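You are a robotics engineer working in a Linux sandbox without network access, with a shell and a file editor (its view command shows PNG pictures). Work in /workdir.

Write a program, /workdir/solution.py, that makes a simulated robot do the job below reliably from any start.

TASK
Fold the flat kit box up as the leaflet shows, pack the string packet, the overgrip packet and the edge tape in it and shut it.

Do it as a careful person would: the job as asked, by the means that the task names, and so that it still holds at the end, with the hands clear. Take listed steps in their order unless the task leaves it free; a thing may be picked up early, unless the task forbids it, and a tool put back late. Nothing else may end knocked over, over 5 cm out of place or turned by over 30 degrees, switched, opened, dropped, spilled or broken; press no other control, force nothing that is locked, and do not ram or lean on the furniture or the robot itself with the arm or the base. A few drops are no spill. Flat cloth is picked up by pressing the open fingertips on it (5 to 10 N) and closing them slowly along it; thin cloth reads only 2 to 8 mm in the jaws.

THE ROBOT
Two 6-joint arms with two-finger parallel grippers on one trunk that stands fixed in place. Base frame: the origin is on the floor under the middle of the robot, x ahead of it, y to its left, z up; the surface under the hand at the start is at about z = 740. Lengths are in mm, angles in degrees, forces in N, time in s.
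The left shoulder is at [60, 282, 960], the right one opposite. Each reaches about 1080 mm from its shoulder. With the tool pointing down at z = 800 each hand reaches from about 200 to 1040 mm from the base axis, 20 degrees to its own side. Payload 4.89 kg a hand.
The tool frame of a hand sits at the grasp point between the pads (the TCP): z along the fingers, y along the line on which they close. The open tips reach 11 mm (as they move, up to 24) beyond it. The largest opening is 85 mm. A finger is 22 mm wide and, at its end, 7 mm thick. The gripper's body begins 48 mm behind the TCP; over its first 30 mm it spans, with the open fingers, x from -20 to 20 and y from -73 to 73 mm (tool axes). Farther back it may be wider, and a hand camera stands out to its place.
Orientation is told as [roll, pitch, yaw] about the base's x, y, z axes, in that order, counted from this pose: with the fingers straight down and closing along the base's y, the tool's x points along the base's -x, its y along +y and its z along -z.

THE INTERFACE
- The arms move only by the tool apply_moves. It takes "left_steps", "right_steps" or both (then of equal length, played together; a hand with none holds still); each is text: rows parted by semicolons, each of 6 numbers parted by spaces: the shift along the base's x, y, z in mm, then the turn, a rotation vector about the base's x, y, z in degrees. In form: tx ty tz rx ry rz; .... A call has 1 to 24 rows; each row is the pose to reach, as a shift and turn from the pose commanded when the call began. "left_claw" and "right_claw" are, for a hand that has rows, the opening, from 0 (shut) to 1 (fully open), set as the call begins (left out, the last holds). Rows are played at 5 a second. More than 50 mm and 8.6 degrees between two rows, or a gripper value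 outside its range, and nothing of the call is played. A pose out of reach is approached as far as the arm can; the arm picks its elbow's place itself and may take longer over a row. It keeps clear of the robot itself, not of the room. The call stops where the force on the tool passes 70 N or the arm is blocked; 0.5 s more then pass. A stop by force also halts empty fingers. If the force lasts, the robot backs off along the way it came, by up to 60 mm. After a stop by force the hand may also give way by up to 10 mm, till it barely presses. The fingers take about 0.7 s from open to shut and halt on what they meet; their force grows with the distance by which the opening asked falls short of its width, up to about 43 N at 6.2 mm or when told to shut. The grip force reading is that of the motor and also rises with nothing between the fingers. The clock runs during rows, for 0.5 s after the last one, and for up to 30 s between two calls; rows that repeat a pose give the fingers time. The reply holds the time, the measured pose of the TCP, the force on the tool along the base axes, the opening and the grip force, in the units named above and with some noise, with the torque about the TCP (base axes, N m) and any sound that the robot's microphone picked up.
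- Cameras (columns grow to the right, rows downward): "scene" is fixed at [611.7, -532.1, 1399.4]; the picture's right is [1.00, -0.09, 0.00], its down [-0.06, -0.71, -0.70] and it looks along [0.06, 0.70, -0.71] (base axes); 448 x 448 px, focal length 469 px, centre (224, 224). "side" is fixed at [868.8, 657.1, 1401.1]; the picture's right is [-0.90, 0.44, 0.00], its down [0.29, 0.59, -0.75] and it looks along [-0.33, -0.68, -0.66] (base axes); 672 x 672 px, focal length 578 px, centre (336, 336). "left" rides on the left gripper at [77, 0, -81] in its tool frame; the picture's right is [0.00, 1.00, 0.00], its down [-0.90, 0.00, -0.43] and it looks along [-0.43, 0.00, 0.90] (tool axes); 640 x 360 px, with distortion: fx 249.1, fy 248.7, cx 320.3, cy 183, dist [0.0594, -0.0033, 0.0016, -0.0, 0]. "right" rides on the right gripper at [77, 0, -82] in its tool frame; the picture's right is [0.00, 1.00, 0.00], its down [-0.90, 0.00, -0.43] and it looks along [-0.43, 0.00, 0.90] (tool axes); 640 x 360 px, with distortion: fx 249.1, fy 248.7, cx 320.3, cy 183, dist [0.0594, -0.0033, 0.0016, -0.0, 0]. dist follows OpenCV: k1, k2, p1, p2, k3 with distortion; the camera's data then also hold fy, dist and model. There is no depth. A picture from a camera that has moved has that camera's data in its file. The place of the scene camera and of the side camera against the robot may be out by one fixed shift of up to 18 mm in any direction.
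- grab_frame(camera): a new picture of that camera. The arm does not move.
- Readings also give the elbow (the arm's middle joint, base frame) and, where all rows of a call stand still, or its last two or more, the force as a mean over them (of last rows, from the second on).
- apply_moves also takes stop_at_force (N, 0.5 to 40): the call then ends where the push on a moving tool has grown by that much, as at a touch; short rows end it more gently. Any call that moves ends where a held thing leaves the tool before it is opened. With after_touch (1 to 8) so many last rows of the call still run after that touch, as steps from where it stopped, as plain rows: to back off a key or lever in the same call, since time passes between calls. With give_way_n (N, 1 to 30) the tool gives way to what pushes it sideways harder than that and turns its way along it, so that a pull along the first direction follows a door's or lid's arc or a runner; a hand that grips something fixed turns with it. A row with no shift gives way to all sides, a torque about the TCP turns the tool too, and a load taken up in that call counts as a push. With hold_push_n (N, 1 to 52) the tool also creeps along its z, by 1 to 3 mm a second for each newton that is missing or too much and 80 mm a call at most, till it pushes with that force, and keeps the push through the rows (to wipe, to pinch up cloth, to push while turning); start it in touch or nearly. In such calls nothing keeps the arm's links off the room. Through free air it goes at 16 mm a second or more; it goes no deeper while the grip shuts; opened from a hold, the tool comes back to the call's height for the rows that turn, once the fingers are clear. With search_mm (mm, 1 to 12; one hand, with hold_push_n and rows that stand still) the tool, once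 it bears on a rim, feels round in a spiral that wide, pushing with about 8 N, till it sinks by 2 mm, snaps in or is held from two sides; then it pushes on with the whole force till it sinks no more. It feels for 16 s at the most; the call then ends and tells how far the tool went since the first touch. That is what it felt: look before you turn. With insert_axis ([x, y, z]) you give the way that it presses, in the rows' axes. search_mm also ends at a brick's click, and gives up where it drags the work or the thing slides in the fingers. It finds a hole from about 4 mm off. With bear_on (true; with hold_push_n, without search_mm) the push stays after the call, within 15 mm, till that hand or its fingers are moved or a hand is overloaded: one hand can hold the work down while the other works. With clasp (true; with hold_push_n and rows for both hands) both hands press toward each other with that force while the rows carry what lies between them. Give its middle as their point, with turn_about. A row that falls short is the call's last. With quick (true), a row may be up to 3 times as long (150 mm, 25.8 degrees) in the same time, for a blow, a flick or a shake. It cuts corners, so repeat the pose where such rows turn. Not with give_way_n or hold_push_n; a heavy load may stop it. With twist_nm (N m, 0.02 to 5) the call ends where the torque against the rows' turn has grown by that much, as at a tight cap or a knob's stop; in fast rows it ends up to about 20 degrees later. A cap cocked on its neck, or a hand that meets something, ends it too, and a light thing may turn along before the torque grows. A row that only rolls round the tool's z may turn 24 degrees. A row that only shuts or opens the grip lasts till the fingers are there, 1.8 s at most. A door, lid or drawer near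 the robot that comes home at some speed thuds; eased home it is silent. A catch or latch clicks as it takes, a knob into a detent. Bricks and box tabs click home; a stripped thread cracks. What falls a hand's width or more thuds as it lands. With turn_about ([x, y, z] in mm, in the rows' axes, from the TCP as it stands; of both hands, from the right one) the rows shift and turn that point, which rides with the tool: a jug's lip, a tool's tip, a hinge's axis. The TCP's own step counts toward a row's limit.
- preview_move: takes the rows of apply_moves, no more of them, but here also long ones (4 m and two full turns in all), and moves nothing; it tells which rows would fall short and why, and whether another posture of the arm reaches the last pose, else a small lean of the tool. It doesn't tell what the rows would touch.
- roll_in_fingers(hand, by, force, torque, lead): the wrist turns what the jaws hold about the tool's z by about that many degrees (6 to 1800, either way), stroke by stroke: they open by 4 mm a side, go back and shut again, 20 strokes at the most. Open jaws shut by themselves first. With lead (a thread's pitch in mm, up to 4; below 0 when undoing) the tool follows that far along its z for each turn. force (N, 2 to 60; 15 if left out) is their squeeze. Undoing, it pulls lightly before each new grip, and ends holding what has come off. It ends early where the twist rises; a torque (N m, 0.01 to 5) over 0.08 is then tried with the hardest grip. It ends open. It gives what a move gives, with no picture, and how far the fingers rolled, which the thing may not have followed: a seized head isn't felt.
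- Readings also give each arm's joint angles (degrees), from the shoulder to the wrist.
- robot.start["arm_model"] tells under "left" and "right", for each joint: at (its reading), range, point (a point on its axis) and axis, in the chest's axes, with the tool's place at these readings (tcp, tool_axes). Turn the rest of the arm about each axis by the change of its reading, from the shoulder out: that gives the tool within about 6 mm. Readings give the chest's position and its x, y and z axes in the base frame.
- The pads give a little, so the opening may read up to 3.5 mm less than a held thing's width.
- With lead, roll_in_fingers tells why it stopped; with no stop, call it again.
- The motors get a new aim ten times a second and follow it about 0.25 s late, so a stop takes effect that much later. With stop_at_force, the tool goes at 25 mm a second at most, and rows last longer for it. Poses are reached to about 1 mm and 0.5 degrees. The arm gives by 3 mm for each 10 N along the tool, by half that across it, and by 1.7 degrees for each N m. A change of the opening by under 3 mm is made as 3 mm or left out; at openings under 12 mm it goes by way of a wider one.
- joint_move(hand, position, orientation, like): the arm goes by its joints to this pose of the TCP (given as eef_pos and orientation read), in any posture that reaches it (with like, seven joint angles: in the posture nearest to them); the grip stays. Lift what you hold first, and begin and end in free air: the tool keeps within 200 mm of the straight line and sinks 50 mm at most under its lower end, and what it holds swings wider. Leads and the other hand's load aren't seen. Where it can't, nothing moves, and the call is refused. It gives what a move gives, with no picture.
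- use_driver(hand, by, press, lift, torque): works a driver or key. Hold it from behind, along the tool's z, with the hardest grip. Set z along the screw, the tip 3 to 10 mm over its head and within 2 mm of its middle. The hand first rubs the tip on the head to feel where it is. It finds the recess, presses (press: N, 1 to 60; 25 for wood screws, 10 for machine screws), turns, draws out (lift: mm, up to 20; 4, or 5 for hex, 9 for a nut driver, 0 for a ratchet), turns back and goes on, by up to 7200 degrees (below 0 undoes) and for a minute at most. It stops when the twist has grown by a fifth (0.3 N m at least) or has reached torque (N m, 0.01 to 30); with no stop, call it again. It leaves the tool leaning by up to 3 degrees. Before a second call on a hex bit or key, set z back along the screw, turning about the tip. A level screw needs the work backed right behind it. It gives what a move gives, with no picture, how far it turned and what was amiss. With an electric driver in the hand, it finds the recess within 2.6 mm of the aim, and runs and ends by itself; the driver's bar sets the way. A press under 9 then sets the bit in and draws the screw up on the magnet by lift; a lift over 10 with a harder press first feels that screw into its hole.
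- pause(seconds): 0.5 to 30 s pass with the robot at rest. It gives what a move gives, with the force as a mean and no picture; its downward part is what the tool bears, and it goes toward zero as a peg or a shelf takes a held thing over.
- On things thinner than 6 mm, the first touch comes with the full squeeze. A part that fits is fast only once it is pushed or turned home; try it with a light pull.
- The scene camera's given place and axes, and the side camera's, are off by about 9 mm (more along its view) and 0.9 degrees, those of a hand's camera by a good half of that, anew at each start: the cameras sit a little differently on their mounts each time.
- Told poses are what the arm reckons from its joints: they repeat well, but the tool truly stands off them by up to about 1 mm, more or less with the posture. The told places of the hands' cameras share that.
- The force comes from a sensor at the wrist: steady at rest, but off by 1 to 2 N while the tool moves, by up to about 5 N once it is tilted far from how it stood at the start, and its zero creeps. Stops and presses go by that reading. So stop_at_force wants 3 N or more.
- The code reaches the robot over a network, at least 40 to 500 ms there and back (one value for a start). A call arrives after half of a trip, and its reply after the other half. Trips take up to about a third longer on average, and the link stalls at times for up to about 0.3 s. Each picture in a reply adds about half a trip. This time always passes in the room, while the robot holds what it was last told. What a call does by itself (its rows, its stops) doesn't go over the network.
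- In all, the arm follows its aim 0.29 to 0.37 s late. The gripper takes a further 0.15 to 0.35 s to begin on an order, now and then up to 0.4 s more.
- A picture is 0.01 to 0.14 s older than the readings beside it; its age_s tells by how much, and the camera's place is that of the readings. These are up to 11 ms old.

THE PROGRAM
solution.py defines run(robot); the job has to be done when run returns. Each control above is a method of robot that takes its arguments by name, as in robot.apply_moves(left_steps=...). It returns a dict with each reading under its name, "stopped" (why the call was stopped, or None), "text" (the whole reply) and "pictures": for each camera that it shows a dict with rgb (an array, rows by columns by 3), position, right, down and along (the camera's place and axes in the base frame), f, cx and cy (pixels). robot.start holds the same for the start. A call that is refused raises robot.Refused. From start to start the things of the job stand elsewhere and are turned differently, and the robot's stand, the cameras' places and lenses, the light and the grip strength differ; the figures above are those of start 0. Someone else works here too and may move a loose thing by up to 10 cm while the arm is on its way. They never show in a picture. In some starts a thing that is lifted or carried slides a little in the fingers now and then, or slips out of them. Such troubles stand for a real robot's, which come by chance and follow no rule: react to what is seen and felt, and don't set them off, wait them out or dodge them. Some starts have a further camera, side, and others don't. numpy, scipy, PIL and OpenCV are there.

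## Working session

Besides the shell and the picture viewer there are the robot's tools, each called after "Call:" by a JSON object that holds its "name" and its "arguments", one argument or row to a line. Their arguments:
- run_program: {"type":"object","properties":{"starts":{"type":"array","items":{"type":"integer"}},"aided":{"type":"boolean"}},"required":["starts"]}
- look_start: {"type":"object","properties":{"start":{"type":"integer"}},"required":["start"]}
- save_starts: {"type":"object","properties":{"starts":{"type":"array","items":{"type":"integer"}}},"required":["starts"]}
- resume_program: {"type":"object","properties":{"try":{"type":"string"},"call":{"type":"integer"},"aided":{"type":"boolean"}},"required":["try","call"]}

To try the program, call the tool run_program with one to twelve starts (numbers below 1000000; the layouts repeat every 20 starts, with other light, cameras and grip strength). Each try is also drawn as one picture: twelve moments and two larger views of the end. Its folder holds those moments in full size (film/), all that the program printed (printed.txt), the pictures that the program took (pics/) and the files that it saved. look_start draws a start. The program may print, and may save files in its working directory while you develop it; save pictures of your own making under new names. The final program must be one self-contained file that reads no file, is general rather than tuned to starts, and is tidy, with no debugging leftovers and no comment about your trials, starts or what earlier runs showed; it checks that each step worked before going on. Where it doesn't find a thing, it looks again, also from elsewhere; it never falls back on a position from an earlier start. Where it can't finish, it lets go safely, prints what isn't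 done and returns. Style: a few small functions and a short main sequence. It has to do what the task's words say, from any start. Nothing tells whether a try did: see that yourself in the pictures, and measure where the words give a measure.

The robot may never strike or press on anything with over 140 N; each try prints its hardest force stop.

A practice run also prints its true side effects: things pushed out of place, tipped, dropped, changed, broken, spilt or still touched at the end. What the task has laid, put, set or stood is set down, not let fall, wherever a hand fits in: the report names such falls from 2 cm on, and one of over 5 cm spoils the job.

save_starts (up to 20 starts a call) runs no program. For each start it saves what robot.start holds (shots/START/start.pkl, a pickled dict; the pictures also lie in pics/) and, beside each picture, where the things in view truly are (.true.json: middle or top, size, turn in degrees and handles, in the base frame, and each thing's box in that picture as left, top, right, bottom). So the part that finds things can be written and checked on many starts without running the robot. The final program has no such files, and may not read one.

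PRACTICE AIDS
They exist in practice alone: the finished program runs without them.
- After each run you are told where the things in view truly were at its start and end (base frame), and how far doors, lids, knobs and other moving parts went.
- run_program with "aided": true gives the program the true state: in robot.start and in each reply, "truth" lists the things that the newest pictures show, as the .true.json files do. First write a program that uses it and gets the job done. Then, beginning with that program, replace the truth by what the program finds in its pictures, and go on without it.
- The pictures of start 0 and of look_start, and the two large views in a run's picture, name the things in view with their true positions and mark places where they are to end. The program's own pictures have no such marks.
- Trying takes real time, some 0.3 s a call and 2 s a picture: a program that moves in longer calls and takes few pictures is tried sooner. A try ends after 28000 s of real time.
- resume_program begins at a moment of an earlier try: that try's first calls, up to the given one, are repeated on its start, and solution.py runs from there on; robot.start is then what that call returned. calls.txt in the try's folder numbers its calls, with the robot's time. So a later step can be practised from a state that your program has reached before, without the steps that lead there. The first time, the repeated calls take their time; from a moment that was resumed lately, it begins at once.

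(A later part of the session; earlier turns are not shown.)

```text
truly, at the start (base frame, mm): flat kit box middle [593.0, -102.0, 741.0], turned -84.0 degrees; string packet middle [615.0, 137.0, 748.0], turned -74.0 degrees; flat kit box inside top [594.0, -102.0, 743.0], turned -84.0 degrees; overgrip packet middle [608.0, -394.0, 749.0], turned -107.0 degrees; edge tape middle [704.0, -364.0, 749.0], turned -103.0 degrees; flat kit box left side middle [580.0, 15.0, 741.0], turned to 0.0 degrees (shut 90.0, open 0.0); flat kit box left front ear middle [488.0, 5.0, 741.0], turned to -0.0 degrees (shut 90.0, open 0.0); flat kit box left back ear middle [669.0, 25.0, 741.0], turned to 0.0 degrees (shut 90.0, open 0.0); flat kit box right front ear middle [513.0, -230.0, 741.0], turned to -0.0 degrees (shut 90.0, open 0.0); flat kit box right side middle [606.0, -220.0, 741.0], turned to 0.0 degrees (shut 90.0, open 0.0); flat kit box left lid wing middle [759.0, 25.0, 741.0], turned to 0.0 degrees (shut 90.0, open 0.0); flat kit box front wall middle [502.0, -112.0, 741.0], turned to -0.0 degrees (shut 90.0, open 0.0); flat kit box wall top middle [478.0, -115.0, 741.0], turned to -0.0 degrees (shut 90.0, open 0.0); flat kit box back wall middle [683.0, -92.0, 741.0], turned to -0.0 degrees (shut 90.0, open 0.0); flat kit box inner wall middle [453.0, -118.0, 741.0], turned to 0.0 degrees (shut 90.0, open 0.0); flat kit box right back ear middle [695.0, -210.0, 741.0], turned to 0.0 degrees (shut 90.0, open 0.0)
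truly, at the end (base frame, mm): flat kit box middle [550.0, -105.0, 741.0], turned -85.0 degrees; string packet middle [551.0, -51.0, 751.0], turned -85.0 degrees; flat kit box inside top [552.0, -105.0, 743.0], turned -85.0 degrees; overgrip packet middle [562.0, -159.0, 752.0], turned -85.0 degrees; edge tape middle [557.0, -107.0, 752.0], turned -101.0 degrees; flat kit box right lid wing middle [564.0, -195.0, 768.0], turned to 93.3 degrees (shut 90.0, open 0.0); flat kit box left lid wing middle [546.0, -14.0, 768.0], turned to 92.8 degrees (shut 90.0, open 0.0); flat kit box right back ear middle [623.0, -171.0, 763.0], turned to 89.3 degrees (shut 90.0, open 0.0); flat kit box left back ear middle [609.0, -27.0, 763.0], turned to 89.3 degrees (shut 90.0, open 0.0); flat kit box right side middle [560.0, -201.0, 763.0], turned to 89.9 degrees (shut 90.0, open 0.0); flat kit box left side middle [541.0, -9.0, 763.0], turned to 89.5 degrees (shut 90.0, open 0.0); flat kit box lid middle [557.0, -104.0, 784.0], turned to 93.4 degrees (shut 90.0, open 0.0); flat kit box back wall middle [620.0, -98.0, 763.0], turned to 87.1 degrees (shut 90.0, open 0.0); flat kit box right front ear middle [491.0, -180.0, 763.0], turned to 89.5 degrees (shut 90.0, open 0.0); flat kit box left front ear middle [478.0, -42.0, 763.0], turned to 89.5 degrees (shut 90.0, open 0.0); flat kit box wall top middle [485.0, -111.0, 785.0], turned to 81.4 degrees (shut 90.0, open 0.0)
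truly, parts that move: flat kit box left side turns from 90 (shut) to 0 (open) degrees: 0 at the start, 0 to 144.8 on the way, 89.5 at the end; flat kit box left front ear turns from 90 (shut) to 0 (open) degrees: -0 at the start, -22.8 to 168 on the way, 89.5 at the end; flat kit box left back ear turns from 90 (shut) to 0 (open) degrees: 0 at the start, -22.8 to 168 on the way, 89.3 at the end; flat kit box right front ear turns from 90 (shut) to 0 (open) degrees: -0 at the start, -27.9 to 167.9 on the way, 89.5 at the end; flat kit box right side turns from 90 (shut) to 0 (open) degrees: 0 at the start, 0 to 146.4 on the way, 89.9 at the end; flat kit box left lid wing turns from 90 (shut) to 0 (open) degrees: 0 at the start, 0 to 172 on the way, 92.8 at the end; flat kit box front wall turns from 90 (shut) to 0 (open) degrees: -0 at the start, -0.2 to 90.7 on the way, 89.4 at the end; flat kit box wall top turns from 90 (shut) to 0 (open) degrees: -0 at the start, -0 to 81.4 on the way, 81.4 at the end
Trouble with 'pack the edge tape': the edge tape is not between the fingers
The box is folded, packed and shut.

start 37: the program ran to its end; ended at 662 s after 344 calls; force stops 0; side effects: none; picture: runs/033_start37/film.png
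truly, at the start (base frame, mm): flat kit box middle [555.0, 56.0, 741.0], turned -110.0 degrees; string packet middle [584.0, 280.0, 748.0], turned -78.0 degrees; flat kit box inside top [556.0, 55.0, 743.0], turned -110.0 degrees; overgrip packet middle [587.0, -232.0, 749.0], turned -74.0 degrees; edge tape middle [696.0, -241.0, 749.0], turned -115.0 degrees; flat kit box left side middle [594.0, 167.0, 741.0], turned to 0.0 degrees (shut 90.0, open 0.0); flat kit box left front ear middle [507.0, 198.0, 741.0], turned to -0.0 degrees (shut 90.0, open 0.0); flat kit box left back ear middle [679.0, 137.0, 741.0], turned to 0.0 degrees (shut 90.0, open 0.0); flat kit box right lid wing middle [687.0, -106.0, 741.0], turned to 0.0 degrees (shut 90.0, open 0.0); flat kit box right back ear middle [600.0, -85.0, 741.0], turned to 0.0 degrees (shut 90.0, open 0.0); flat kit box front wall middle [469.0, 86.0, 741.0], turned to -0.0 degrees (shut 90.0, open 0.0); flat kit box left lid wing middle [760.0, 98.0, 741.0], turned to 0.0 degrees (shut 90.0, open 0.0); flat kit box wall top middle [446.0, 94.0, 741.0], turned to -0.0 degrees (shut 90.0, open 0.0); flat kit box inner wall middle [423.0, 103.0, 741.0], turned to 0.0 degrees (shut 90.0, open 0.0); flat kit box back wall middle [640.0, 25.0, 741.0], turned to -0.0 degrees (shut 90.0, open 0.0); flat kit box lid flap middle [797.0, -30.0, 741.0], turned to 0.0 degrees (shut 90.0, open 0.0)
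truly, at the end (base frame, mm): flat kit box middle [513.0, 71.0, 741.0], turned -109.0 degrees; string packet middle [535.0, 119.0, 751.0], turned -108.0 degrees; flat kit box inside top [515.0, 70.0, 743.0], turned -109.0 degrees; overgrip packet middle [500.0, 17.0, 752.0], turned -109.0 degrees; edge tape middle [518.0, 65.0, 752.0], turned -116.0 degrees; flat kit box right lid wing middle [488.0, -17.0, 765.0], turned to 92.2 degrees (shut 90.0, open 0.0); flat kit box left lid wing middle [548.0, 156.0, 765.0], turned to 92.2 degrees (shut 90.0, open 0.0); flat kit box right back ear middle [552.0, -19.0, 763.0], turned to 89.5 degrees (shut 90.0, open 0.0); flat kit box left back ear middle [599.0, 118.0, 763.0], turned to 89.5 degrees (shut 90.0, open 0.0); flat kit box right side middle [481.0, -20.0, 763.0], turned to 89.6 degrees (shut 90.0, open 0.0); flat kit box left side middle [545.0, 162.0, 763.0], turned to 89.6 degrees (shut 90.0, open 0.0); flat kit box lid middle [520.0, 69.0, 782.0], turned to 95.3 degrees (shut 90.0, open 0.0); flat kit box back wall middle [579.0, 48.0, 763.0], turned to 87.3 degrees (shut 90.0, open 0.0); flat kit box left front ear middle [473.0, 158.0, 763.0], turned to 89.5 degrees (shut 90.0, open 0.0); flat kit box right front ear middle [428.0, 27.0, 763.0], turned to 89.5 degrees (shut 90.0, open 0.0); flat kit box wall top middle [451.0, 92.0, 785.0], turned to 84.2 degrees (shut 90.0, open 0.0)
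truly, parts that move: flat kit box left side turns from 90 (shut) to 0 (open) degrees: 0 at the start, 0 to 145.5 on the way, 89.6 at the end; flat kit box left front ear turns from 90 (shut) to 0 (open) degrees: -0 at the start, -24.7 to 167.7 on the way, 89.5 at the end; flat kit box left back ear turns from 90 (shut) to 0 (open) degrees: 0 at the start, -24.7 to 168.9 on the way, 89.5 at the end; flat kit box right lid wing turns from 90 (shut) to 0 (open) degrees: 0 at the start, 0 to 172 on the way, 92.2 at the end; flat kit box right back ear turns from 90 (shut) to 0 (open) degrees: 0 at the start, -26.6 to 167.3 on the way, 89.5 at the end; flat kit box front wall turns from 90 (shut) to 0 (open) degrees: -0 at the start, -0.2 to 90.6 on the way, 89.4 at the end; flat kit box left lid wing turns from 90 (shut) to 0 (open) degrees: 0 at the start, 0 to 172 on the way, 92.2 at the end; flat kit box wall top turns from 90 (shut) to 0 (open) degrees: -0 at the start, -0 to 84.2 on the way, 84.2 at the end
The box is folded, packed and shut.

start 38: the program ran to its end; ended at 819 s after 368 calls; force stops 0; side effects: none; picture: runs/033_start38/film.png
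truly, at the start (base frame, mm): flat kit box middle [536.0, -53.0, 741.0], turned -104.0 degrees; string packet middle [521.0, 191.0, 748.0], turned -105.0 degrees; flat kit box inside top [538.0, -54.0, 743.0], turned -104.0 degrees; overgrip packet middle [511.0, -334.0, 749.0], turned -67.0 degrees; edge tape middle [670.0, -311.0, 749.0], turned -88.0 degrees; flat kit box left side middle [565.0, 61.0, 741.0], turned to 0.0 degrees (shut 90.0, open 0.0); flat kit box left front ear middle [475.0, 84.0, 741.0], turned to -0.0 degrees (shut 90.0, open 0.0); flat kit box left back ear middle [652.0, 39.0, 741.0], turned to 0.0 degrees (shut 90.0, open 0.0); flat kit box front wall middle [448.0, -31.0, 741.0], turned to -0.0 degrees (shut 90.0, open 0.0); flat kit box wall top middle [424.0, -25.0, 741.0], turned to -0.0 degrees (shut 90.0, open 0.0); flat kit box inner wall middle [400.0, -20.0, 741.0], turned to 0.0 degrees (shut 90.0, open 0.0); flat kit box back wall middle [624.0, -75.0, 741.0], turned to -0.0 degrees (shut 90.0, open 0.0); flat kit box left lid wing middle [736.0, 8.0, 741.0], turned to 0.0 degrees (shut 90.0, open 0.0); flat kit box right lid wing middle [684.0, -202.0, 741.0], turned to 0.0 degrees (shut 90.0, open 0.0); flat kit box lid middle [707.0, -96.0, 741.0], turned to 0.0 degrees (shut 90.0, open 0.0); flat kit box right back ear middle [595.0, -190.0, 741.0], turned to 0.0 degrees (shut 90.0, open 0.0)
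truly, at the end (base frame, mm): flat kit box middle [497.0, -45.0, 741.0], turned -104.0 degrees; string packet middle [517.0, 5.0, 751.0], turned -103.0 degrees; flat kit box inside top [499.0, -45.0, 743.0], turned -104.0 degrees; overgrip packet middle [490.0, -100.0, 752.0], turned -103.0 degrees; edge tape middle [503.0, -51.0, 752.0], turned -88.0 degrees; flat kit box right lid wing middle [480.0, -134.0, 768.0], turned to 94.7 degrees (shut 90.0, open 0.0); flat kit box left lid wing middle [523.0, 43.0, 768.0], turned to 94.0 degrees (shut 90.0, open 0.0); flat kit box right back ear middle [544.0, -131.0, 763.0], turned to 89.3 degrees (shut 90.0, open 0.0); flat kit box left back ear middle [579.0, 10.0, 763.0], turned to 89.3 degrees (shut 90.0, open 0.0); flat kit box left side middle [520.0, 49.0, 763.0], turned to 89.4 degrees (shut 90.0, open 0.0); flat kit box right side middle [474.0, -139.0, 763.0], turned to 89.5 degrees (shut 90.0, open 0.0); flat kit box lid middle [504.0, -46.0, 784.0], turned to 93.6 degrees (shut 90.0, open 0.0); flat kit box back wall middle [565.0, -61.0, 763.0], turned to 87.1 degrees (shut 90.0, open 0.0); flat kit box left front ear middle [450.0, 39.0, 763.0], turned to 89.5 degrees (shut 90.0, open 0.0); flat kit box right front ear middle [417.0, -96.0, 763.0], turned to 89.5 degrees (shut 90.0, open 0.0); flat kit box wall top middle [433.0, -29.0, 785.0], turned to 88.6 degrees (shut 90.0, open 0.0)
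truly, parts that move: flat kit box left side turns from 90 (shut) to 0 (open) degrees: 0 at the start, 0 to 145 on the way, 89.4 at the end; flat kit box left front ear turns from 90 (shut) to 0 (open) degrees: -0 at the start, -23.6 to 167 on the way, 89.5 at the end; flat kit box left back ear turns from 90 (shut) to 0 (open) degrees: 0 at the start, -23.6 to 168 on the way, 89.3 at the end; flat kit box front wall turns from 90 (shut) to 0 (open) degrees: -0 at the start, -0.2 to 90.6 on the way, 89.3 at the end; flat kit box wall top turns from 90 (shut) to 0 (open) degrees: -0 at the start, -0 to 90.3 on the way, 88.6 at the end; flat kit box inner wall turns from 90 (shut) to 0 (open) degrees: 0 at the start, 0 to 133.3 on the way, 90.5 at the end; flat kit box back wall turns from 90 (shut) to 0 (open) degrees: -0 at the start, -0.4 to 87.1 on the way, 87.1 at the end; flat kit box left lid wing turns from 90 (shut) to 0 (open) degrees: 0 at the start, 0 to 172 on the way, 94 at the end
Trouble with 'pack the overgrip packet': the overgrip packet is not between the fingers
The box is folded, packed and shut.

start 39: the program ran to its end; ended at 745 s after 345 calls; force stops 0; side effects: none; picture: runs/033_start39/film.png
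truly, at the start (base frame, mm): flat kit box middle [549.0, -3.0, 741.0], turned -63.0 degrees; string packet middle [566.0, 267.0, 748.0], turned -75.0 degrees; flat kit box inside top [551.0, -3.0, 743.0], turned -63.0 degrees; overgrip packet middle [508.0, -289.0, 749.0], turned -94.0 degrees; edge tape middle [669.0, -258.0, 749.0], turned -61.0 degrees; flat kit box left back ear middle [577.0, 142.0, 741.0], turned to 0.0 degrees (shut 90.0, open 0.0); flat kit box left lid wing middle [661.0, 174.0, 741.0], turned to 0.0 degrees (shut 90.0, open 0.0); flat kit box left side middle [496.0, 102.0, 741.0], turned to 0.0 degrees (shut 90.0, open 0.0); flat kit box back wall middle [630.0, 37.0, 741.0], turned to -0.0 degrees (shut 90.0, open 0.0); flat kit box lid middle [707.0, 76.0, 741.0], turned to 0.0 degrees (shut 90.0, open 0.0); flat kit box lid flap middle [779.0, 112.0, 741.0], turned to 0.0 degrees (shut 90.0, open 0.0); flat kit box left front ear middle [413.0, 60.0, 741.0], turned to -0.0 degrees (shut 90.0, open 0.0); flat kit box front wall middle [468.0, -44.0, 741.0], turned to -0.0 degrees (shut 90.0, open 0.0); flat kit box right lid wing middle [758.0, -19.0, 741.0], turned to 0.0 degrees (shut 90.0, open 0.0); flat kit box right back ear middle [683.0, -68.0, 741.0], turned to 0.0 degrees (shut 90.0, open 0.0); flat kit box wall top middle [446.0, -56.0, 741.0], turned to -0.0 degrees (shut 90.0, open 0.0)
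truly, at the end (base frame, mm): flat kit box middle [515.0, -21.0, 741.0], turned -64.0 degrees; string packet middle [498.0, 31.0, 751.0], turned -64.0 degrees; flat kit box inside top [516.0, -20.0, 743.0], turned -64.0 degrees; overgrip packet middle [545.0, -68.0, 752.0], turned -65.0 degrees; edge tape middle [524.0, -20.0, 752.0], turned -60.0 degrees; flat kit box right lid wing middle [559.0, -100.0, 765.0], turned to 93.4 degrees (shut 90.0, open 0.0); flat kit box right back ear middle [606.0, -56.0, 763.0], turned to 89.4 degrees (shut 90.0, open 0.0); flat kit box left lid wing middle [478.0, 63.0, 765.0], turned to 93.5 degrees (shut 90.0, open 0.0); flat kit box left back ear middle [542.0, 73.0, 763.0], turned to 89.4 degrees (shut 90.0, open 0.0); flat kit box right side middle [557.0, -107.0, 763.0], turned to 89.5 degrees (shut 90.0, open 0.0); flat kit box left side middle [472.0, 66.0, 763.0], turned to 89.5 degrees (shut 90.0, open 0.0); flat kit box lid middle [520.0, -18.0, 782.0], turned to 94.5 degrees (shut 90.0, open 0.0); flat kit box back wall middle [577.0, 10.0, 763.0], turned to 88.1 degrees (shut 90.0, open 0.0); flat kit box right front ear middle [486.0, -112.0, 763.0], turned to 89.6 degrees (shut 90.0, open 0.0); flat kit box left front ear middle [425.0, 13.0, 763.0], turned to 89.6 degrees (shut 90.0, open 0.0); flat kit box wall top middle [456.0, -50.0, 785.0], turned to 78.3 degrees (shut 90.0, open 0.0)
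truly, parts that move: flat kit box left back ear turns from 90 (shut) to 0 (open) degrees: 0 at the start, -25 to 167.8 on the way, 89.4 at the end; flat kit box left lid wing turns from 90 (shut) to 0 (open) degrees: 0 at the start, 0 to 172 on the way, 93.5 at the end; flat kit box left side turns from 90 (shut) to 0 (open) degrees: 0 at the start, 0 to 145.6 on the way, 89.5 at the end; flat kit box back wall turns from 90 (shut) to 0 (open) degrees: -0 at the start, -0.3 to 88.1 on the way, 88.1 at the end; flat kit box lid turns from 90 (shut) to 0 (open) degrees: 0 at the start, -0.1 to 94.5 on the way, 94.5 at the end; flat kit box lid flap turns from 90 (shut) to 0 (open) degrees: 0 at the start, 0 to 116.7 on the way, 83.7 at the end; flat kit box left front ear turns from 90 (shut) to 0 (open) degrees: -0 at the start, -25 to 169.7 on the way, 89.6 at the end; flat kit box front wall turns from 90 (shut) to 0 (open) degrees: -0 at the start, -0.2 to 90.7 on the way, 89.6 at the end
The box is folded, packed and shut.
```

```bash
cd /workdir; for s in 21 27 23 29 36 38 24 31 37 39 25 32; do echo "== $s $(grep -h 'FLAP CMD' runs/033_start$s/log.txt) $(grep -h '^END' runs/033_start$s/log.txt)"; grep -h SURVEY runs/033_start$s/log.txt | grep -E "FL=|BW=" | cut -c1-150 | sed 's/\[[^]]*\] err//' ; done
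```

```text
== 21 FLAP CMD 148 END BW=87.0 LID=91.9 FL=87.3 LW=95.3 RW=95.0 FW=89.3 LS=89.4 RS=89.4
SURVEY t517  [-0.4 -0.3] -0.2 m 0.97 FL=72/73
SURVEY t560  [-0.6  0.4] -0.2 m 0.83 BW=37/35
SURVEY t721  [-0.8 -2.1] -0.3 m 0.89 BW=87/87 LID=92/92 FL=88/87 LW=91/95 RW=90/95
== 27 FLAP CMD 148 END BW=86.9 LID=91.7 FL=87.6 LW=94.2 RW=93.8 FW=89.4 LS=89.4 RS=89.4
SURVEY t452  [-0.8  0.1] -0.2 m 0.98 FL=73/73
SURVEY t490  [-0.3 -0.4] -0.5 m 0.85 BW=37/35
SURVEY t633  [-0.8 -2. ] -0.1 m 0.91 BW=87/87 LID=92/92 FL=88/88 LW=91/94 RW=90/94
== 23 FLAP CMD 135 END BW=87.1 LID=93.3 FL=86.2 LW=92.6 RW=93.0 FW=89.3 LS=89.4 RS=89.4
SURVEY t466  [-0.8  1. ] -0.1 m 0.94 FL=63/65
SURVEY t505  [-1.4  1.3] 0.0 m 0.77 BW=35/34
SURVEY t671  [-1.4  0.3] -0.1 m 0.98 BW=86/87 LID=92/93 FL=88/86 LW=91/93 RW=89/93
== 29 FLAP CMD 135 END BW=87.0 LID=92.4 FL=86.9 LW=93.2 RW=93.1 FW=89.3 LS=89.4 RS=89.4
SURVEY t483  [-0.1 -0.6] 0.0 m 0.99 FL=62/65
SURVEY t524  [-0.7  0.5] 0.2 m 0.78 BW=36/35
SURVEY t668  [ 0.1 -0.7] 0.2 m 0.98 BW=85/87 LID=94/92 FL=88/87 LW=89/93 RW=90/93
== 36 FLAP CMD 135 END BW=87.1 LID=93.4 FL=86.1 LW=92.8 RW=93.3 FW=89.4 LS=89.5 RS=89.9
SURVEY t494  [-1.4  0.3] -0.4 m 0.99 FL=64/67
SURVEY t532  [-1.8  0.8] -0.3 m 0.82 BW=36/34
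SURVEY t688  [-1.   0.7] -0.1 m 0.99 BW=84/87 LID=94/93 FL=88/86 LW=88/93 RW=90/93
== 38 FLAP CMD 135 END BW=87.1 LID=93.6 FL=85.9 LW=94.0 RW=94.7 FW=89.3 LS=89.4 RS=89.5
SURVEY t565  [-1.  0.] 0.2 m 0.99 FL=65/66
SURVEY t610  [-1.1 -0.1] 0.5 m 0.83 BW=36/35
SURVEY t795  [-0.9  0.7] 0.6 m 0.99 BW=86/87 LID=92/94 FL=88/86 LW=90/94 RW=88/95
== 24 FLAP CMD 125 END BW=89.7 LID=93.1 FL=86.5 LW=92.7 RW=92.8 FW=89.3 LS=89.4 RS=89.4
SURVEY t484  [-1.3  0.1] -0.0 m 0.99 FL=60/61
SURVEY t522  [-1.4  0.3] -0.1 m 0.83 BW=37/34
SURVEY t669  [-1.1 -0.1] -0.2 m 0.99 BW=88/90 LID=91/93 FL=88/86 LW=90/93 RW=90/93
== 31 FLAP CMD 125 END BW=87.2 LID=94.2 FL=85.4 LW=94.1 RW=93.5 FW=89.5 LS=89.5 RS=89.5
SURVEY t489  [-0.6  0.4] 0.0 m 0.99 FL=61/63
SURVEY t531  [-1.1  0.6] 0.2 m 0.86 BW=36/35
SURVEY t708  [-0.5  0.4] 0.2 m 0.90 BW=87/87 LID=88/94 FL=88/85 LW=90/94 RW=90/94
== 37 FLAP CMD 125 END BW=87.3 LID=95.3 FL=82.7 LW=92.2 RW=92.2 FW=89.4 LS=89.6 RS=89.6
SURVEY t457  [-0.4  0.6] 0.2 m 0.97 FL=59/60
SURVEY t494  [-0.7  0.1] 0.3 m 0.81 BW=37/34
SURVEY t640  [-0.7 -0.4] 0.4 m 0.94 BW=87/87 LID=93/95 FL=88/83 LW=90/92 RW=90/92
== 39 FLAP CMD 125 END BW=88.1 LID=94.5 FL=83.7 LW=93.5 RW=93.4 FW=89.6 LS=89.5 RS=89.5
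SURVEY t512  [-0.3  0.5] -0.1 m 0.99 FL=57/60
SURVEY t556  [-0.1  1.2] 0.1 m 0.77 BW=37/35
SURVEY t722  [-0.1  1.1] 0.3 m 0.97 BW=88/88 LID=91/94 FL=88/84 LW=90/94 RW=89/93
== 25 FLAP CMD 115 END BW=87.2 LID=95.5 FL=82.1 LW=92.3 RW=92.2 FW=89.4 LS=89.6 RS=89.7
SURVEY t510  [-1.2  0.3] 0.3 m 0.99 FL=53/55
SURVEY t552  [-1.5 -0. ] 0.4 m 0.84 BW=35/34
SURVEY t689  [-1.8  0. ] 0.2 m 0.99 BW=86/87 LID=93/96 FL=88/82 LW=90/92 RW=90/92
== 32 FLAP CMD 115 END BW=88.2 LID=94.7 FL=83.3 LW=92.1 RW=93.2 FW=89.4 LS=89.5 RS=89.5
SURVEY t514  [-1.5 -0.2] -0.1 m 0.99 FL=55/57
SURVEY t561  [-1.5  0. ] 0.3 m 0.77 BW=37/35
SURVEY t714  [-1.5 -1. ] 0.2 m 0.97 BW=85/88 LID=94/95 FL=88/83 LW=89/92 RW=90/93
```

View /workdir/runs/033_start37/film.png

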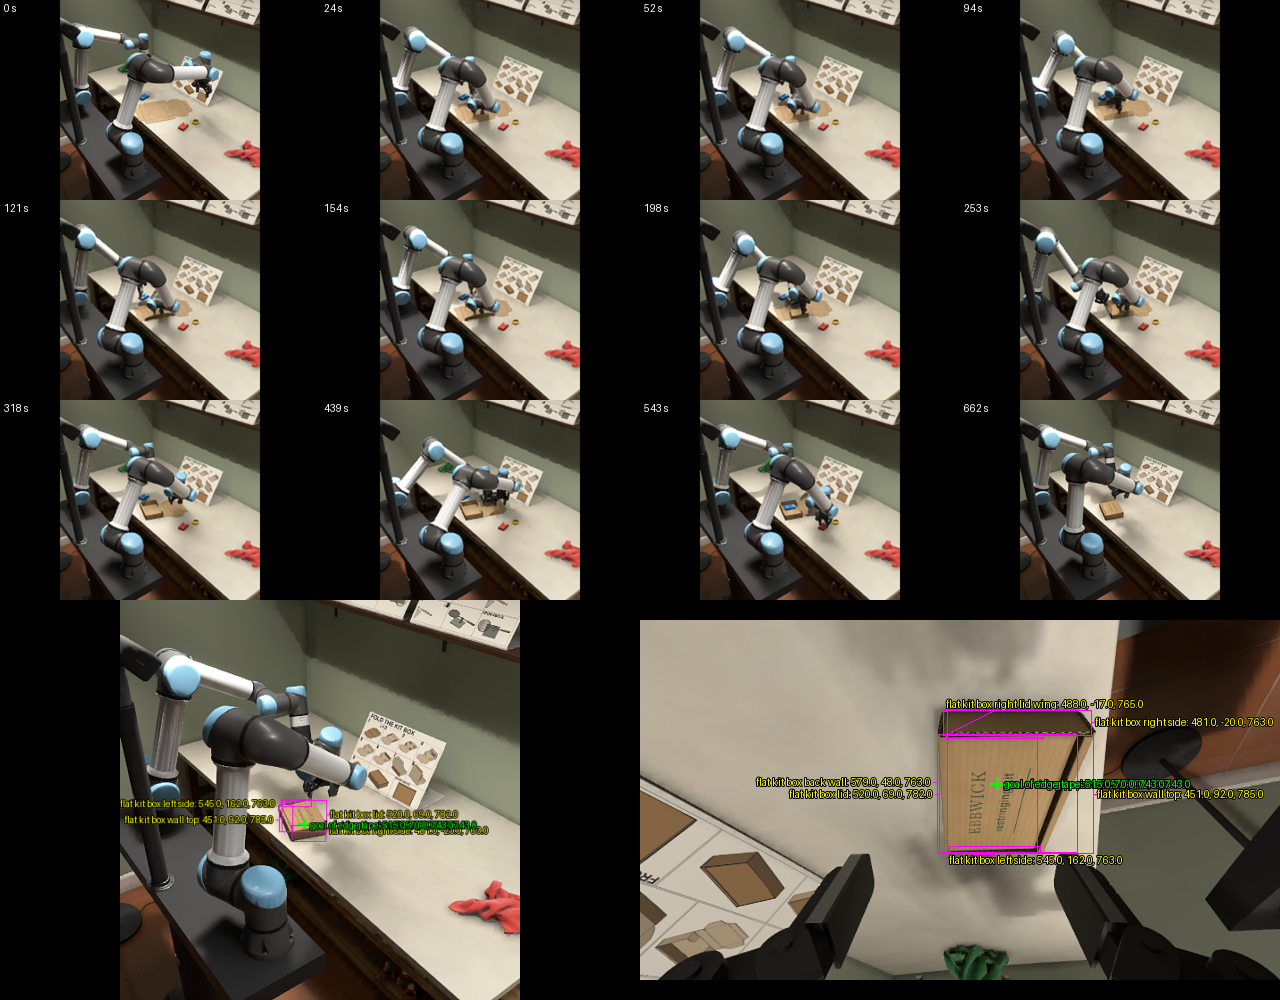

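```bash
cd /workdir && for s in 31 39 25 38; do echo "== $s"; grep -hE "^seat_tabs|HEARD" runs/033_start$s/log.txt | cut -c1-170 | tail -9;  grep -h "WT=" runs/033_start$s/log.txt | grep -v -E "^(roll|raise_front|seat|prise)" | sed 's/ .*|//' | cut -c1-100 | tr '\n' ';'; echo; done
```

```text
== 31
seat_tabs<fold_front t304 r(-64.5 -62.7 84.7) F(0.5 -0.2 -0.8) w0 | 
seat_tabs<fold_front t306 r(-64.2 -61.8 48.9) F(-3.0 -2.3 13.7) w0 | WT=51
seat_tabs<fold_front t308 l(-65.6 52.2 14.9) F(-3.1 1.9 3.5) w9 | WT=59 IW=120
seat_tabs<fold_front t310 r(-63.1 -61.6 48.0) F(-1.6 -4.4 20.6) w0 l(-65.6 52.2 14.4) F(-1.3 0.6 7.0) w9 | WT=63 IW=116
   HEARD : click, click
seat_tabs<fold_front t312 r(-62.5 -61.5 46.4) F(-0.2 -4.1 25.6) w0 l(-65.4 52.1 12.5) F(-0.7 0.9 6.4) w10 | LS=89 RS=89 WT=80 IW=101
fold_front WT=78;SURVEY t323 [607.2 103.4  -5.5] err [0.  1.4] -0.4 m 0.99 FW=90/90 WT=82/78 IW=100/101 LS=90/89 RS=8;draw_nearer WT=76;hold<hold_flat WT=77;shut_lid WT=79 LID=92 FL=88;
== 39
seat_tabs<fold_front t313 l(-62.9 62.5 85.7) F(0.8 0.9 0.6) w0 | 
seat_tabs<fold_front t318 l(-62.5 61.4 48.9) F(1.3 1.4 16.3) w0 | WT=59 IW=119
seat_tabs<fold_front t318 l(-62.5 61.4 48.9) F(1.3 1.4 16.3) w0 | 
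seat_tabs<fold_front t320 r(-64.3 -51.9 16.4) F(-1.5 -0.8 4.9) w9 | 
seat_tabs<fold_front t322 l(-62.3 61.4 48.6) F(-0.0 3.7 26.5) w0 r(-64.2 -52.0 16.3) F(-1.7 -1.0 9.5) w9 | WT=61
   HEARD : click, click
seat_tabs<fold_front t324 l(-61.3 61.4 46.4) F(0.7 5.0 31.9) w0 r(-64.0 -52.0 14.3) F(-1.7 -1.6 9.8) w10 | LS=89 RS=89 WT=80 IW=101
lift<seat_tabs WT=52;fold_front WT=78;SURVEY t336 [552.2  -3.3  26.6] err [0.5 0.5] -0.2 m 0.99 FW=91/90 WT=81/78 IW=100/101 LS=90/89 RS=8;draw_nearer WT=76;shut_lid WT=78 FL=88;
== 25
seat_tabs<fold_front t329 l(-64.3 61.9 85.2) F(0.4 -0.3 -0.4) w0 | 
seat_tabs<fold_front t332 l(-63.6 62.1 48.9) F(-2.6 2.3 15.7) w0 | 
seat_tabs<fold_front t333 r(-65.2 -52.0 14.6) F(-0.5 -0.7 2.2) w9 | WT=59
seat_tabs<fold_front t335 l(-63.3 61.7 48.2) F(-2.9 1.4 25.8) w0 r(-65.2 -51.9 14.5) F(0.3 -0.7 4.0) w9 | 
seat_tabs<fold_front t336 l(-62.7 61.8 47.0) F(-2.6 4.6 31.3) w0 r(-65.4 -52.0 13.0) F(0.2 -1.2 6.3) w9 | LS=88 RS=88 WT=74 IW=107
   HEARD : click, click
seat_tabs<fold_front t338 l(-62.4 61.9 46.2) F(-3.3 5.5 35.2) w0 r(-65.3 -52.0 12.2) F(-0.7 -1.5 9.0) w9 | WT=82 IW=99
fold_front WT=80;SURVEY t349 [591.2   5.7  13.7] err [-0.9 -0.1] 0.1 m 1.00 FW=91/89 WT=78/80 IW=100/98 LS=89/89 RS=8;draw_nearer WT=78;hold<hold_flat WT=82 IW=97;raise_back WT=86 IW=94;raise_back WT=88 BW=84 LID=11 FL=30;raise_back WT=89 BW=35 FL=55;
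== 38
seat_tabs<fold_front t364 r(-61.1 -61.9 85.5) F(0.4 -0.1 -1.0) w0 | 
seat_tabs<fold_front t367 r(-60.8 -62.0 50.0) F(-3.7 -2.6 19.1) w0 | WT=44
seat_tabs<fold_front t368 l(-62.6 52.0 18.4) F(-3.1 1.6 11.6) w10 | RS=90 WT=55 IW=122
   HEARD : click, click
seat_tabs<fold_front t370 r(-59.2 -62.1 46.7) F(2.6 -1.2 21.6) w0 l(-63.0 51.8 15.6) F(-2.8 2.0 7.8) w10 | WT=80 IW=100
seat_tabs<fold_front t372 r(-58.4 -62.0 46.0) F(1.3 -2.3 29.6) w0 l(-62.7 51.9 14.9) F(-2.7 2.0 11.0) w10 | WT=85 IW=95
lift<seat_tabs LS=90 WT=42 IW=126;SURVEY t385 [538.  -53.7 -13.5] err [-1.   0.1] 0.4 m 1.00 FW=90/89 WT=83/84 IW=100/95 LS=90/89 RS=9;draw_nearer WT=84;draw_nearer WT=82;hold<hold_flat WT=85 IW=95;hold<hold_flat WT=88 IW=92;raise_back WT=90 BW=85 LID=9 FL=30 box(496.0 -44.0 -13.9);
```

```bash
cd /workdir && for s in 23 31 36 38; do echo "== $s"; grep -h -B9 -A3 "not between" runs/033_start$s/log.txt | cut -c1-150; done
```

```text
== 23
   SPOT string packet False
surroundings<find_item t510 l(176.7 223.1 243.2) F(0.7 -0.1 0.3) w85 r(-7.5 -285.1 243.2) F(-0.1 0.4 -0.2) w85 | 
   SPOT string packet True [ 1.2 -0.4] -0.2 z 748.0 local [160.3 227.8]
find_item<pack t514 l(160.3 227.7 199.2) F(0.5 -0.5 0.2) w85 r(50.0 -110.0 189.8) F(-1.3 0.8 -0.2) w85 | 
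find_item<pack t516 l(160.1 227.6 104.7) F(-0.1 0.3 0.6) w85 | 
   SPOT string packet True [ 0.7 -0.9] -0.5 z 748.0 local [159.7 227.6]
take<pack t518 l(159.8 228.3 67.6) F(0.3 0.3 0.8) w74 | str(177.5 149.7 8.0)y-5
take<pack t521 l(160.4 228.2 11.4) F(0.8 -0.4 0.1) w74 | 
take<pack t523 l(160.4 228.2 5.0) F(0.4 -0.4 0.1) w47 | 
PRINT Trouble with 'pack the string packet': the string packet is not between the fingers
let_go t525 l(160.4 228.2 6.9) F(0.4 -0.5 0.2) w57 | 
lift<let_go t527 l(160.3 228.2 26.7) F(0.1 -0.5 0.1) w57 | 
lift<let_go t528 l(159.7 228.2 190.6) F(0.2 -0.4 -0.2) w57 | 
== 31
   SPOT edge tape False
surroundings<find_item t601 l(60.1 278.6 242.4) F(-0.5 0.5 0.8) w85 r(119.4 -258.7 242.7) F(0.3 0.2 0.3) w85 | 
   SPOT edge tape True [-1.4  1.2] -85.2 z 749.0 local [ 229.7 -258.2]
find_item<pack t605 r(229.3 -257.8 199.3) F(-0.5 -0.2 0.5) w85 l(50.5 109.9 190.4) F(1.0 -0.4 1.8) w85 | 
find_item<pack t607 r(230.0 -258.4 104.6) F(-0.1 -0.4 0.5) w85 | 
   SPOT edge tape True [-1.1  0.2] 88.7 z 749.0 local [ 230.1 -259.2]
take<pack t609 r(229.3 -259.2 67.5) F(-0.2 -0.0 0.4) w73 | 
take<pack t613 r(229.8 -259.0 11.9) F(0.0 0.0 0.4) w73 | edg(226.5 -198.4 9.0)y-1
take<pack t615 r(229.8 -259.0 5.9) F(0.4 -0.3 0.6) w46 | 
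PRINT Trouble with 'pack the edge tape': the edge tape is not between the fingers
let_go t617 r(229.8 -259.0 7.8) F(0.6 -0.2 0.6) w56 | 
lift<let_go t619 r(229.8 -258.8 27.3) F(0.0 -0.1 -0.2) w56 | 
lift<let_go t621 r(229.7 -259.1 190.5) F(0.1 -0.4 -0.8) w56 | 
== 36
   SPOT overgrip packet True [-2.   1.7] 0.7 z 752.0 local [  6.9 -53.8]
===== pack edge tape
   SPOT edge tape True [-5.2  7.3] -71.3 z 749.0 local [ 125.5 -265.1]
find_item<pack t597 r(125.6 -265.3 199.3) F(0.1 0.7 0.1) w85 l(50.0 109.7 189.4) F(-0.3 0.5 1.0) w85 | 
find_item<pack t598 r(125.3 -264.8 104.6) F(0.1 0.8 0.2) w85 | 
   SPOT edge tape True [-1.  0.] 19.1 z 749.0 local [ 129.  -272.7]
take<pack t600 r(129.6 -272.7 67.2) F(-0.4 0.4 0.3) w73 | 
take<pack t603 r(129.5 -272.4 11.4) F(-0.1 0.8 0.7) w73 | edg(151.5 -344.2 9.0)y-17
take<pack t606 r(129.5 -272.4 5.3) F(-0.0 0.9 0.8) w46 | 
PRINT Trouble with 'pack the edge tape': the edge tape is not between the fingers
let_go t608 r(129.5 -272.4 7.2) F(-0.1 0.7 0.9) w56 | 
lift<let_go t609 r(129.3 -272.4 27.0) F(-0.2 0.9 -0.5) w56 | 
lift<let_go t611 r(129.2 -272.5 190.8) F(0.4 0.6 -0.3) w56 | 
== 38
   SPOT string packet True [-1.3 -0.7] -0.2 z 751.0 local [ 7.3 51.5]
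===== pack overgrip packet
   SPOT overgrip packet True [-0.2  1. ] -1.5 z 749.0 local [  80.5 -278.8]
find_item<pack t649 r(80.5 -278.8 200.9) F(-0.1 -0.2 0.3) w85 l(49.6 110.1 189.9) F(-0.9 -0.6 -0.6) w85 | 
find_item<pack t651 r(80.8 -278.4 105.4) F(0.5 -0.5 0.5) w85 | 
   SPOT overgrip packet True [1.9 1.4] 0.1 z 749.0 local [  82.3 -277.9]
take<pack t654 r(82.3 -278.7 67.2) F(0.2 -0.3 0.5) w68 | ove(-7.9 -295.4 9.0)y35
take<pack t657 r(81.5 -278.5 11.4) F(0.3 -0.5 0.3) w68 | 
take<pack t660 r(81.5 -278.5 5.4) F(0.1 -0.5 0.0) w41 | 
PRINT Trouble with 'pack the overgrip packet': the overgrip packet is not between the fingers
let_go t662 r(81.5 -278.5 7.0) F(0.1 -0.6 0.1) w51 | 
lift<let_go t664 r(81.8 -278.7 27.1) F(0.4 -0.4 -0.5) w51 | 
lift<let_go t666 r(81.7 -278.9 190.0) F(0.3 -0.5 -0.1) w51 | 
```

```bash
cd /workdir && for s in 22 26 28 33 34 35; do grep -h -B4 -A2 "PRINT.*slipped" runs/032_start$s/log.txt | cut -c1-190 | sed "s/^/$s: /"; done; echo; grep -h "NOTE" runs/033_*/log.txt | cut -c1-110 | sed 's/[0-9.]\+/N/g' | sort | uniq -c | sort -rn | head; grep -h HEARD runs/033_*/log.txt | sort | uniq -c
```

```text
22: take<pack t600 r(40.6 -279.2 10.3) F(-0.3 -0.0 1.2) w68 | 
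22: take<pack t602 r(40.6 -279.2 6.1) F(0.2 -0.7 2.3) w46 | 
22: take<pack t604 r(40.3 -279.0 66.6) F(-0.1 0.4 -0.3) w46 | ove(36.5 -279.4 70.0)y6
22: stow<pack t606 r(7.4 -160.5 65.4) F(-0.3 -0.7 0.4) w41 | ove(14.0 -210.1 9.0)y2
22: PRINT Trouble with 'pack the overgrip packet': it slipped out of the fingers
22: touch_down<let_go t614 r(7.7 -160.2 13.7) F(-0.1 -0.1 1.7) w41 | 
22: let_go t616 r(7.7 -160.1 15.2) F(0.1 -0.4 0.6) w51 | ove(13.0 -216.4 9.0)y0
33: take<pack t649 r(2.4 -287.8 10.5) F(-0.8 -1.0 -0.4) w68 | 
33: take<pack t652 r(2.4 -287.8 5.8) F(-0.7 -1.1 -0.2) w45 | 
33: take<pack t654 r(1.7 -287.8 66.0) F(-0.4 -0.8 -1.3) w45 | ove(-0.4 -288.0 69.0)y-1
33: stow<pack t656 r(7.7 -142.4 64.4) F(-0.6 -0.7 -0.6) w41 | ove(4.8 -203.1 9.0)y0
33: PRINT Trouble with 'pack the overgrip packet': it slipped out of the fingers
33: touch_down<let_go t664 r(8.2 -142.3 5.2) F(-0.8 -0.6 -0.5) w41 | 
33: let_go t666 r(8.2 -142.3 6.9) F(-0.7 -1.1 -0.6) w51 | 
35: take<pack t617 r(230.1 -203.2 11.4) F(0.1 -0.7 0.2) w73 | 
35: take<pack t619 r(230.1 -203.2 5.8) F(0.7 -0.7 0.4) w50 | 
35: take<pack t621 r(229.7 -203.5 65.6) F(-0.1 -0.1 -0.5) w50 | edg(230.3 -206.9 69.0)y14
35: stow<pack t623 r(120.4 -191.7 65.3) F(0.5 -1.0 0.2) w46 | edg(186.9 -173.9 9.0)y14
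35: PRINT Trouble with 'pack the edge tape': it slipped out of the fingers
35: touch_down<let_go t630 r(120.2 -191.8 6.2) F(0.2 -0.8 0.3) w46 | 
35: let_go t632 r(120.1 -191.8 7.9) F(0.2 -0.7 0.1) w56 | 

     12    HEARD : click, click
```

```bash
cd /workdir && ./sec 033_start21 "pack" 150 | cut -c1-150 | head -48
```

```text
===== pack string packet
   SPOT string packet True [-2.1 -4.9] 2.6 z 748.0 local [  4.1 287.2]
find_item t566 l(4.7 286.7 199.7) F(0.4 -0.4 -0.1) w85 r(50.4 -110.6 190.1) F(0.1 0.1 0.1) w85 | 
find_item t568 l(3.8 287.9 104.2) F(0.1 -0.2 0.7) w85 | 
   SPOT string packet True [ 2.1 -0.4] -0.3 z 748.0 local [  6.9 292.6]
take t570 l(6.7 292.2 67.3) F(0.7 -0.4 0.9) w74 | 
take t574 l(7.0 292.1 11.6) F(0.4 0.1 0.9) w74 | 
take t576 l(6.9 292.0 6.3) F(0.4 0.3 1.4) w52 | 
take t578 l(7.1 292.4 61.8) F(0.4 -0.2 -0.5) w52 | str(5.1 291.5 64.0)y39
stow t581 l(8.4 53.1 61.8) F(0.4 0.1 -0.5) w52 | str(6.1 52.8 64.0)y-0
stow t583 l(8.4 53.2 61.8) F(0.0 0.3 -0.3) w52 | 
stow t587 l(8.3 53.1 9.4) F(0.2 -0.1 1.5) w52 | str(6.1 52.8 11.0)y-0
stow t589 l(8.1 53.1 10.7) F(0.2 -0.0 1.0) w58 | box(463.0 19.0 -14.6)
stow t591 l(8.0 52.7 80.5) F(0.2 -0.0 -0.5) w58 | 
survey t595 l(49.7 109.4 190.3) F(0.8 -0.2 0.1) w85 r(50.0 -109.9 190.0) F(0.6 -0.4 0.1) w85 | 
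SURVEY t595 [462.9  19.4 -15. ] err [-0.2  0.4] -0.4 m 0.80 
   SPOT string packet True [-1.5 -0.4] -0.4 z 751.0 local [ 5.5 51.3]
===== pack overgrip packet
   SPOT overgrip packet True [-3.   1.8] 0.2 z 749.0 local [ 149.2 -281.6]
find_item t600 r(149.4 -281.8 200.5) F(-0.4 0.1 0.0) w85 l(50.3 110.6 189.3) F(0.9 -0.3 0.7) w85 | 
find_item t602 r(148.6 -281.5 104.9) F(1.1 -0.4 -0.1) w85 | 
   SPOT overgrip packet True [2.1 0.3] -0.4 z 749.0 local [ 154.4 -281.7]
take t604 r(154.2 -282.0 67.2) F(0.3 -0.3 -0.2) w68 | 
take t608 r(154.5 -281.4 10.9) F(0.1 -0.2 0.0) w68 | 
take t611 r(154.5 -281.5 6.3) F(-0.1 -0.0 -0.2) w46 | 
take t612 r(154.9 -282.1 62.7) F(0.3 0.1 -0.5) w46 | ove(153.2 -281.4 66.0)y-12
stow t616 r(7.5 -56.1 62.1) F(0.4 -0.4 -0.3) w46 | ove(5.7 -55.9 65.0)y0
stow t618 r(7.6 -56.2 62.2) F(0.3 -0.3 -0.3) w46 | 
stow t623 r(8.7 -56.2 9.3) F(0.2 -0.4 1.5) w46 | ove(7.0 -56.6 12.0)y0
stow t625 r(8.7 -56.1 10.3) F(0.1 -0.2 0.9) w52 | 
stow t626 r(8.3 -56.3 80.2) F(0.5 -0.2 -0.4) w52 | 
survey t630 l(49.9 109.9 189.9) F(0.7 0.3 0.6) w85 r(49.6 -110.1 190.3) F(0.4 -0.7 0.5) w85 | 
SURVEY t630 [462.7  18.9 -15. ] err [-0.3 -0.1] -0.4 m 0.82 
   SPOT overgrip packet True [-1.6  0.5] 0.5 z 752.0 local [  5.3 -56. ]
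===== pack edge tape
   SPOT edge tape False
surroundings t636 l(16.8 284.0 243.4) F(0.3 -0.5 0.2) w85 r(156.7 -237.2 242.6) F(0.4 0.2 0.1) w85 | 
   SPOT edge tape True [-0.3  0.3] 79.4 z 749.0 local [ 264.1 -209.5]
find_item t641 r(264.1 -209.9 200.0) F(-0.3 0.0 -0.4) w85 l(49.9 109.7 189.4) F(1.0 0.6 0.8) w85 | 
find_item t643 r(264.0 -209.3 104.6) F(0.4 -0.1 0.6) w85 | 
   SPOT edge tape True [-1.   1.3] -25.3 z 749.0 local [ 263.2 -208.7]
take t645 r(263.2 -209.2 66.9) F(0.4 0.3 0.5) w73 | 
take t649 r(262.8 -208.6 11.4) F(0.1 0.3 0.1) w73 | 
take t651 r(262.7 -208.7 6.1) F(0.3 0.6 0.4) w51 | 
take t653 r(262.7 -208.5 62.0) F(0.2 0.1 -0.6) w51 | edg(262.6 -210.2 65.0)y25
stow t658 r(7.9 -2.7 61.5) F(0.2 -0.1 0.3) w51 | edg(7.6 -4.1 64.0)y25
stow t660 r(7.8 -2.9 61.5) F(0.2 -0.4 0.3) w51 | 
stow t664 r(8.1 -2.8 9.0) F(0.4 -0.2 1.0) w51 | edg(8.6 -3.9 12.0)y25
```

```bash
cd /workdir && ls runs/032_start22 runs/033_start21 dev; tail -3 runs/032_start22/printed.txt; grep -n "66\|62" src/d_job.py; ./sec 032_start22 "pack overgrip" 170 | head -34 | cut -c1-170
```

```text
dev:
e1.py
e2.py
e3.py
e4.py
e5.py
e6.py
hooks.py
lib.py
r1.py
s1.py
s2.py
s3.py
s4.py
truthjob.py
vary.py

runs/032_start22:
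calls.txt
film
film.png
log.txt
pics
printed.txt
rows.pkl
solution.py
views.pkl

runs/033_start21:
calls.txt
film
film.png
log.txt
pics
printed.txt
rows.pkl
solution.py
views.pkl
Trouble with 'pack the overgrip packet': the overgrip packet is no longer there
Trouble with 'pack the overgrip packet': the overgrip packet is no longer there
Giving up: could not pack the overgrip packet. Not done: pack the overgrip packet; pack the edge tape; shut the lid.
41:    arms.go(hand, grip(62), jaws=item.width + (7 if in_box else 22), rest=3)
48:    arms.go(hand, grip(62), step=15, rest=0)
60:    arms.go(hand, over(beside, 62), over(item.slot, 62), step=25, rest=2)
62:        arms.go(hand, over(item.slot, 62), step=25, rest=2)
64:        arms.go(hand, over(item.slot, 62 if nudge == 0 else height + 8, nudge), step=5, rest=0)
===== pack overgrip packet
   SPOT overgrip packet True [1.  4.2] 0.7 z 749.0 local [  38.2 -276.9]
take t592 r(37.7 -277.6 200.5) F(-0.1 0.1 0.6) w85 l(51.1 110.4 190.2) F(1.2 -0.9 0.0) w85 | 
take t594 r(38.6 -277.0 100.0) F(-0.4 -0.2 1.0) w85 | 
   SPOT overgrip packet True [3.1 1.4] 0.4 z 749.0 local [  40.7 -279.4]
take t597 r(40.3 -279.3 64.9) F(0.1 0.0 0.9) w68 | 
take t600 r(40.6 -279.2 10.3) F(-0.3 -0.0 1.2) w68 | 
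take t602 r(40.6 -279.2 6.1) F(0.2 -0.7 2.3) w46 | 
take t604 r(40.3 -279.0 66.6) F(-0.1 0.4 -0.3) w46 | ove(36.5 -279.4 70.0)y6
stow t606 r(7.4 -160.5 65.4) F(-0.3 -0.7 0.4) w41 | ove(14.0 -210.1 9.0)y2
PRINT Trouble with 'pack the overgrip packet': it slipped out of the fingers
touch_down t614 r(7.7 -160.2 13.7) F(-0.1 -0.1 1.7) w41 | 
let_go t616 r(7.7 -160.1 15.2) F(0.1 -0.4 0.6) w51 | ove(13.0 -216.4 9.0)y0
lift t618 r(7.6 -160.2 35.4) F(0.3 -0.2 0.0) w51 | 
lift t619 r(7.0 -160.4 189.8) F(-0.1 0.1 0.4) w51 | 
survey t623 l(49.9 109.7 189.9) F(0.8 -0.3 0.4) w85 r(49.7 -110.5 190.1) F(-0.7 -0.7 0.1) w85 | 
SURVEY t623 [508.3  53.9  -9.4] err [-0.9  0.8] 0.4 m 0.82 
   SPOT overgrip packet True [1.1 2.5] 1.8 z 749.0 local [  14. -214.]
take t628 r(14.3 -214.2 200.4) F(0.1 0.0 0.2) w85 l(50.1 110.6 190.1) F(0.7 -0.3 0.1) w85 | 
take t630 r(14.1 -213.5 100.1) F(0.0 -0.3 0.7) w85 | 
   SPOT overgrip packet True [3.8 1.6] 1.0 z 749.0 local [  16.8 -214.5]
take t632 r(16.8 -214.9 64.5) F(0.3 -0.1 1.2) w68 | 
take t635 r(16.6 -214.5 11.0) F(-0.3 -0.1 1.3) w68 | 
take t638 r(16.6 -214.5 6.4) F(-0.6 -0.6 3.9) w46 | 
take t640 r(16.5 -214.4 66.3) F(-0.2 0.3 0.2) w46 | ove(13.0 -214.7 69.0)y1
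stow t642 r(7.9 -57.8 65.2) F(0.2 -0.3 0.5) w46 | ove(4.2 -58.0 68.0)y0
stow t648 r(8.1 -58.1 9.4) F(-0.3 0.5 1.5) w46 | ove(5.2 -57.9 13.0)y0
stow t650 r(8.1 -58.1 10.9) F(-0.0 0.2 1.0) w54 | box(509.0 50.0 -9.8) str(6.3 51.8 11.0)y-1 ove(4.7 -61.0 12.0)y0
stow t652 r(7.9 -58.5 80.8) F(-0.3 -0.1 -0.1) w54 | 
survey t656 l(49.7 109.3 189.9) F(0.6 -0.2 0.1) w85 r(49.9 -110.3 189.8) F(-0.5 -0.1 -0.9) w85 | 
SURVEY t656 [508.   51.1  -9.4] err [-1.1  0.9] 0.5 m 0.80 
   SPOT overgrip packet True [0.2 8.7] -1.5 z 752.0 local [  3.3 -49.5]
   SPOT overgrip packet True [0.2 8.7] -1.5 z 752.0 local [  3.3 -49.5]
take t660 r(2.9 -49.4 200.1) F(0.3 -0.2 0.6) w85 l(50.2 111.1 190.2) F(0.9 -0.1 -0.1) w85 | 
```

```bash
cd /workdir && sed -n '/^def take/,/^def pack/p' runs/032_start22/solution.py
```

```text
def take(job, hand, item):
    """Grip the item across its width, once a look from close above shows it lying still."""
    arms, box = job.arms, job.box

    def grip(z):
        yaw = box.place[2] - SIGN[hand] * 90 if item.round else item.place[2]
        yaw -= 0 if item.round else 180 * np.round((yaw - box.place[2]) / 180)
        return Frame(*item.place[:2], yaw).pose(z * Z, jaws=item.width)

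    arms.travel({hand: grip(190), OTHER[hand]: job.post(OTHER[hand])}, jaws=85)
    for _ in range(4):
        before = item.origin
        arms.travel({hand: grip(90)})
        if not spot([job.view(hand)], item):
            raise Failed("the %s is no longer there" % item.name)
        if np.linalg.norm(item.origin - before) < 15:
            break
    in_box = np.all(np.abs(box.local(item.origin)[:2]) < (70, 97))
    arms.go(hand, grip(60), jaws=item.width + (9 if in_box else 22), rest=3)
    if arms.go(hand, grip(8 if in_box else 6), step=5, stop_at_force=6):
        raise Failed("the fingers came down on something")
    arms.shift(hand, 0 * Z, jaws=item.width - 5, rest=4)
    if arms.jaws(hand) < item.width - 4:
        raise Failed("the %s is not between the fingers" % item.name)
    job.loaded = hand
    arms.go(hand, grip(66), step=15, rest=0, carrying=True)


def stow(job, hand, item):
    """Carry the item over the side, clear of the lid, and set it down in its slot."""
    arms, box = job.arms, job.box

    def over(point, z):
        return box.pose(point + z * Z, turn(Z, -SIGN[hand] * 90 * item.round), item.width)

    beside = vec(item.slot[0], np.clip(box.local(item.origin)[1], -180, 180), 0)
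    arms.go(hand, over(beside, 66), over(item.slot, 66), step=25, rest=2, carrying=True)
    if job.box_moved(OTHER[hand]):
        arms.go(hand, over(item.slot, 66), step=25, rest=2, carrying=True)
    arms.go(hand, over(item.slot, 5), step=3, rest=0, stop_at_force=4, carrying=True)
    job.loaded = None
    arms.release(hand, item.width + 7)


def pack(job, item):
```

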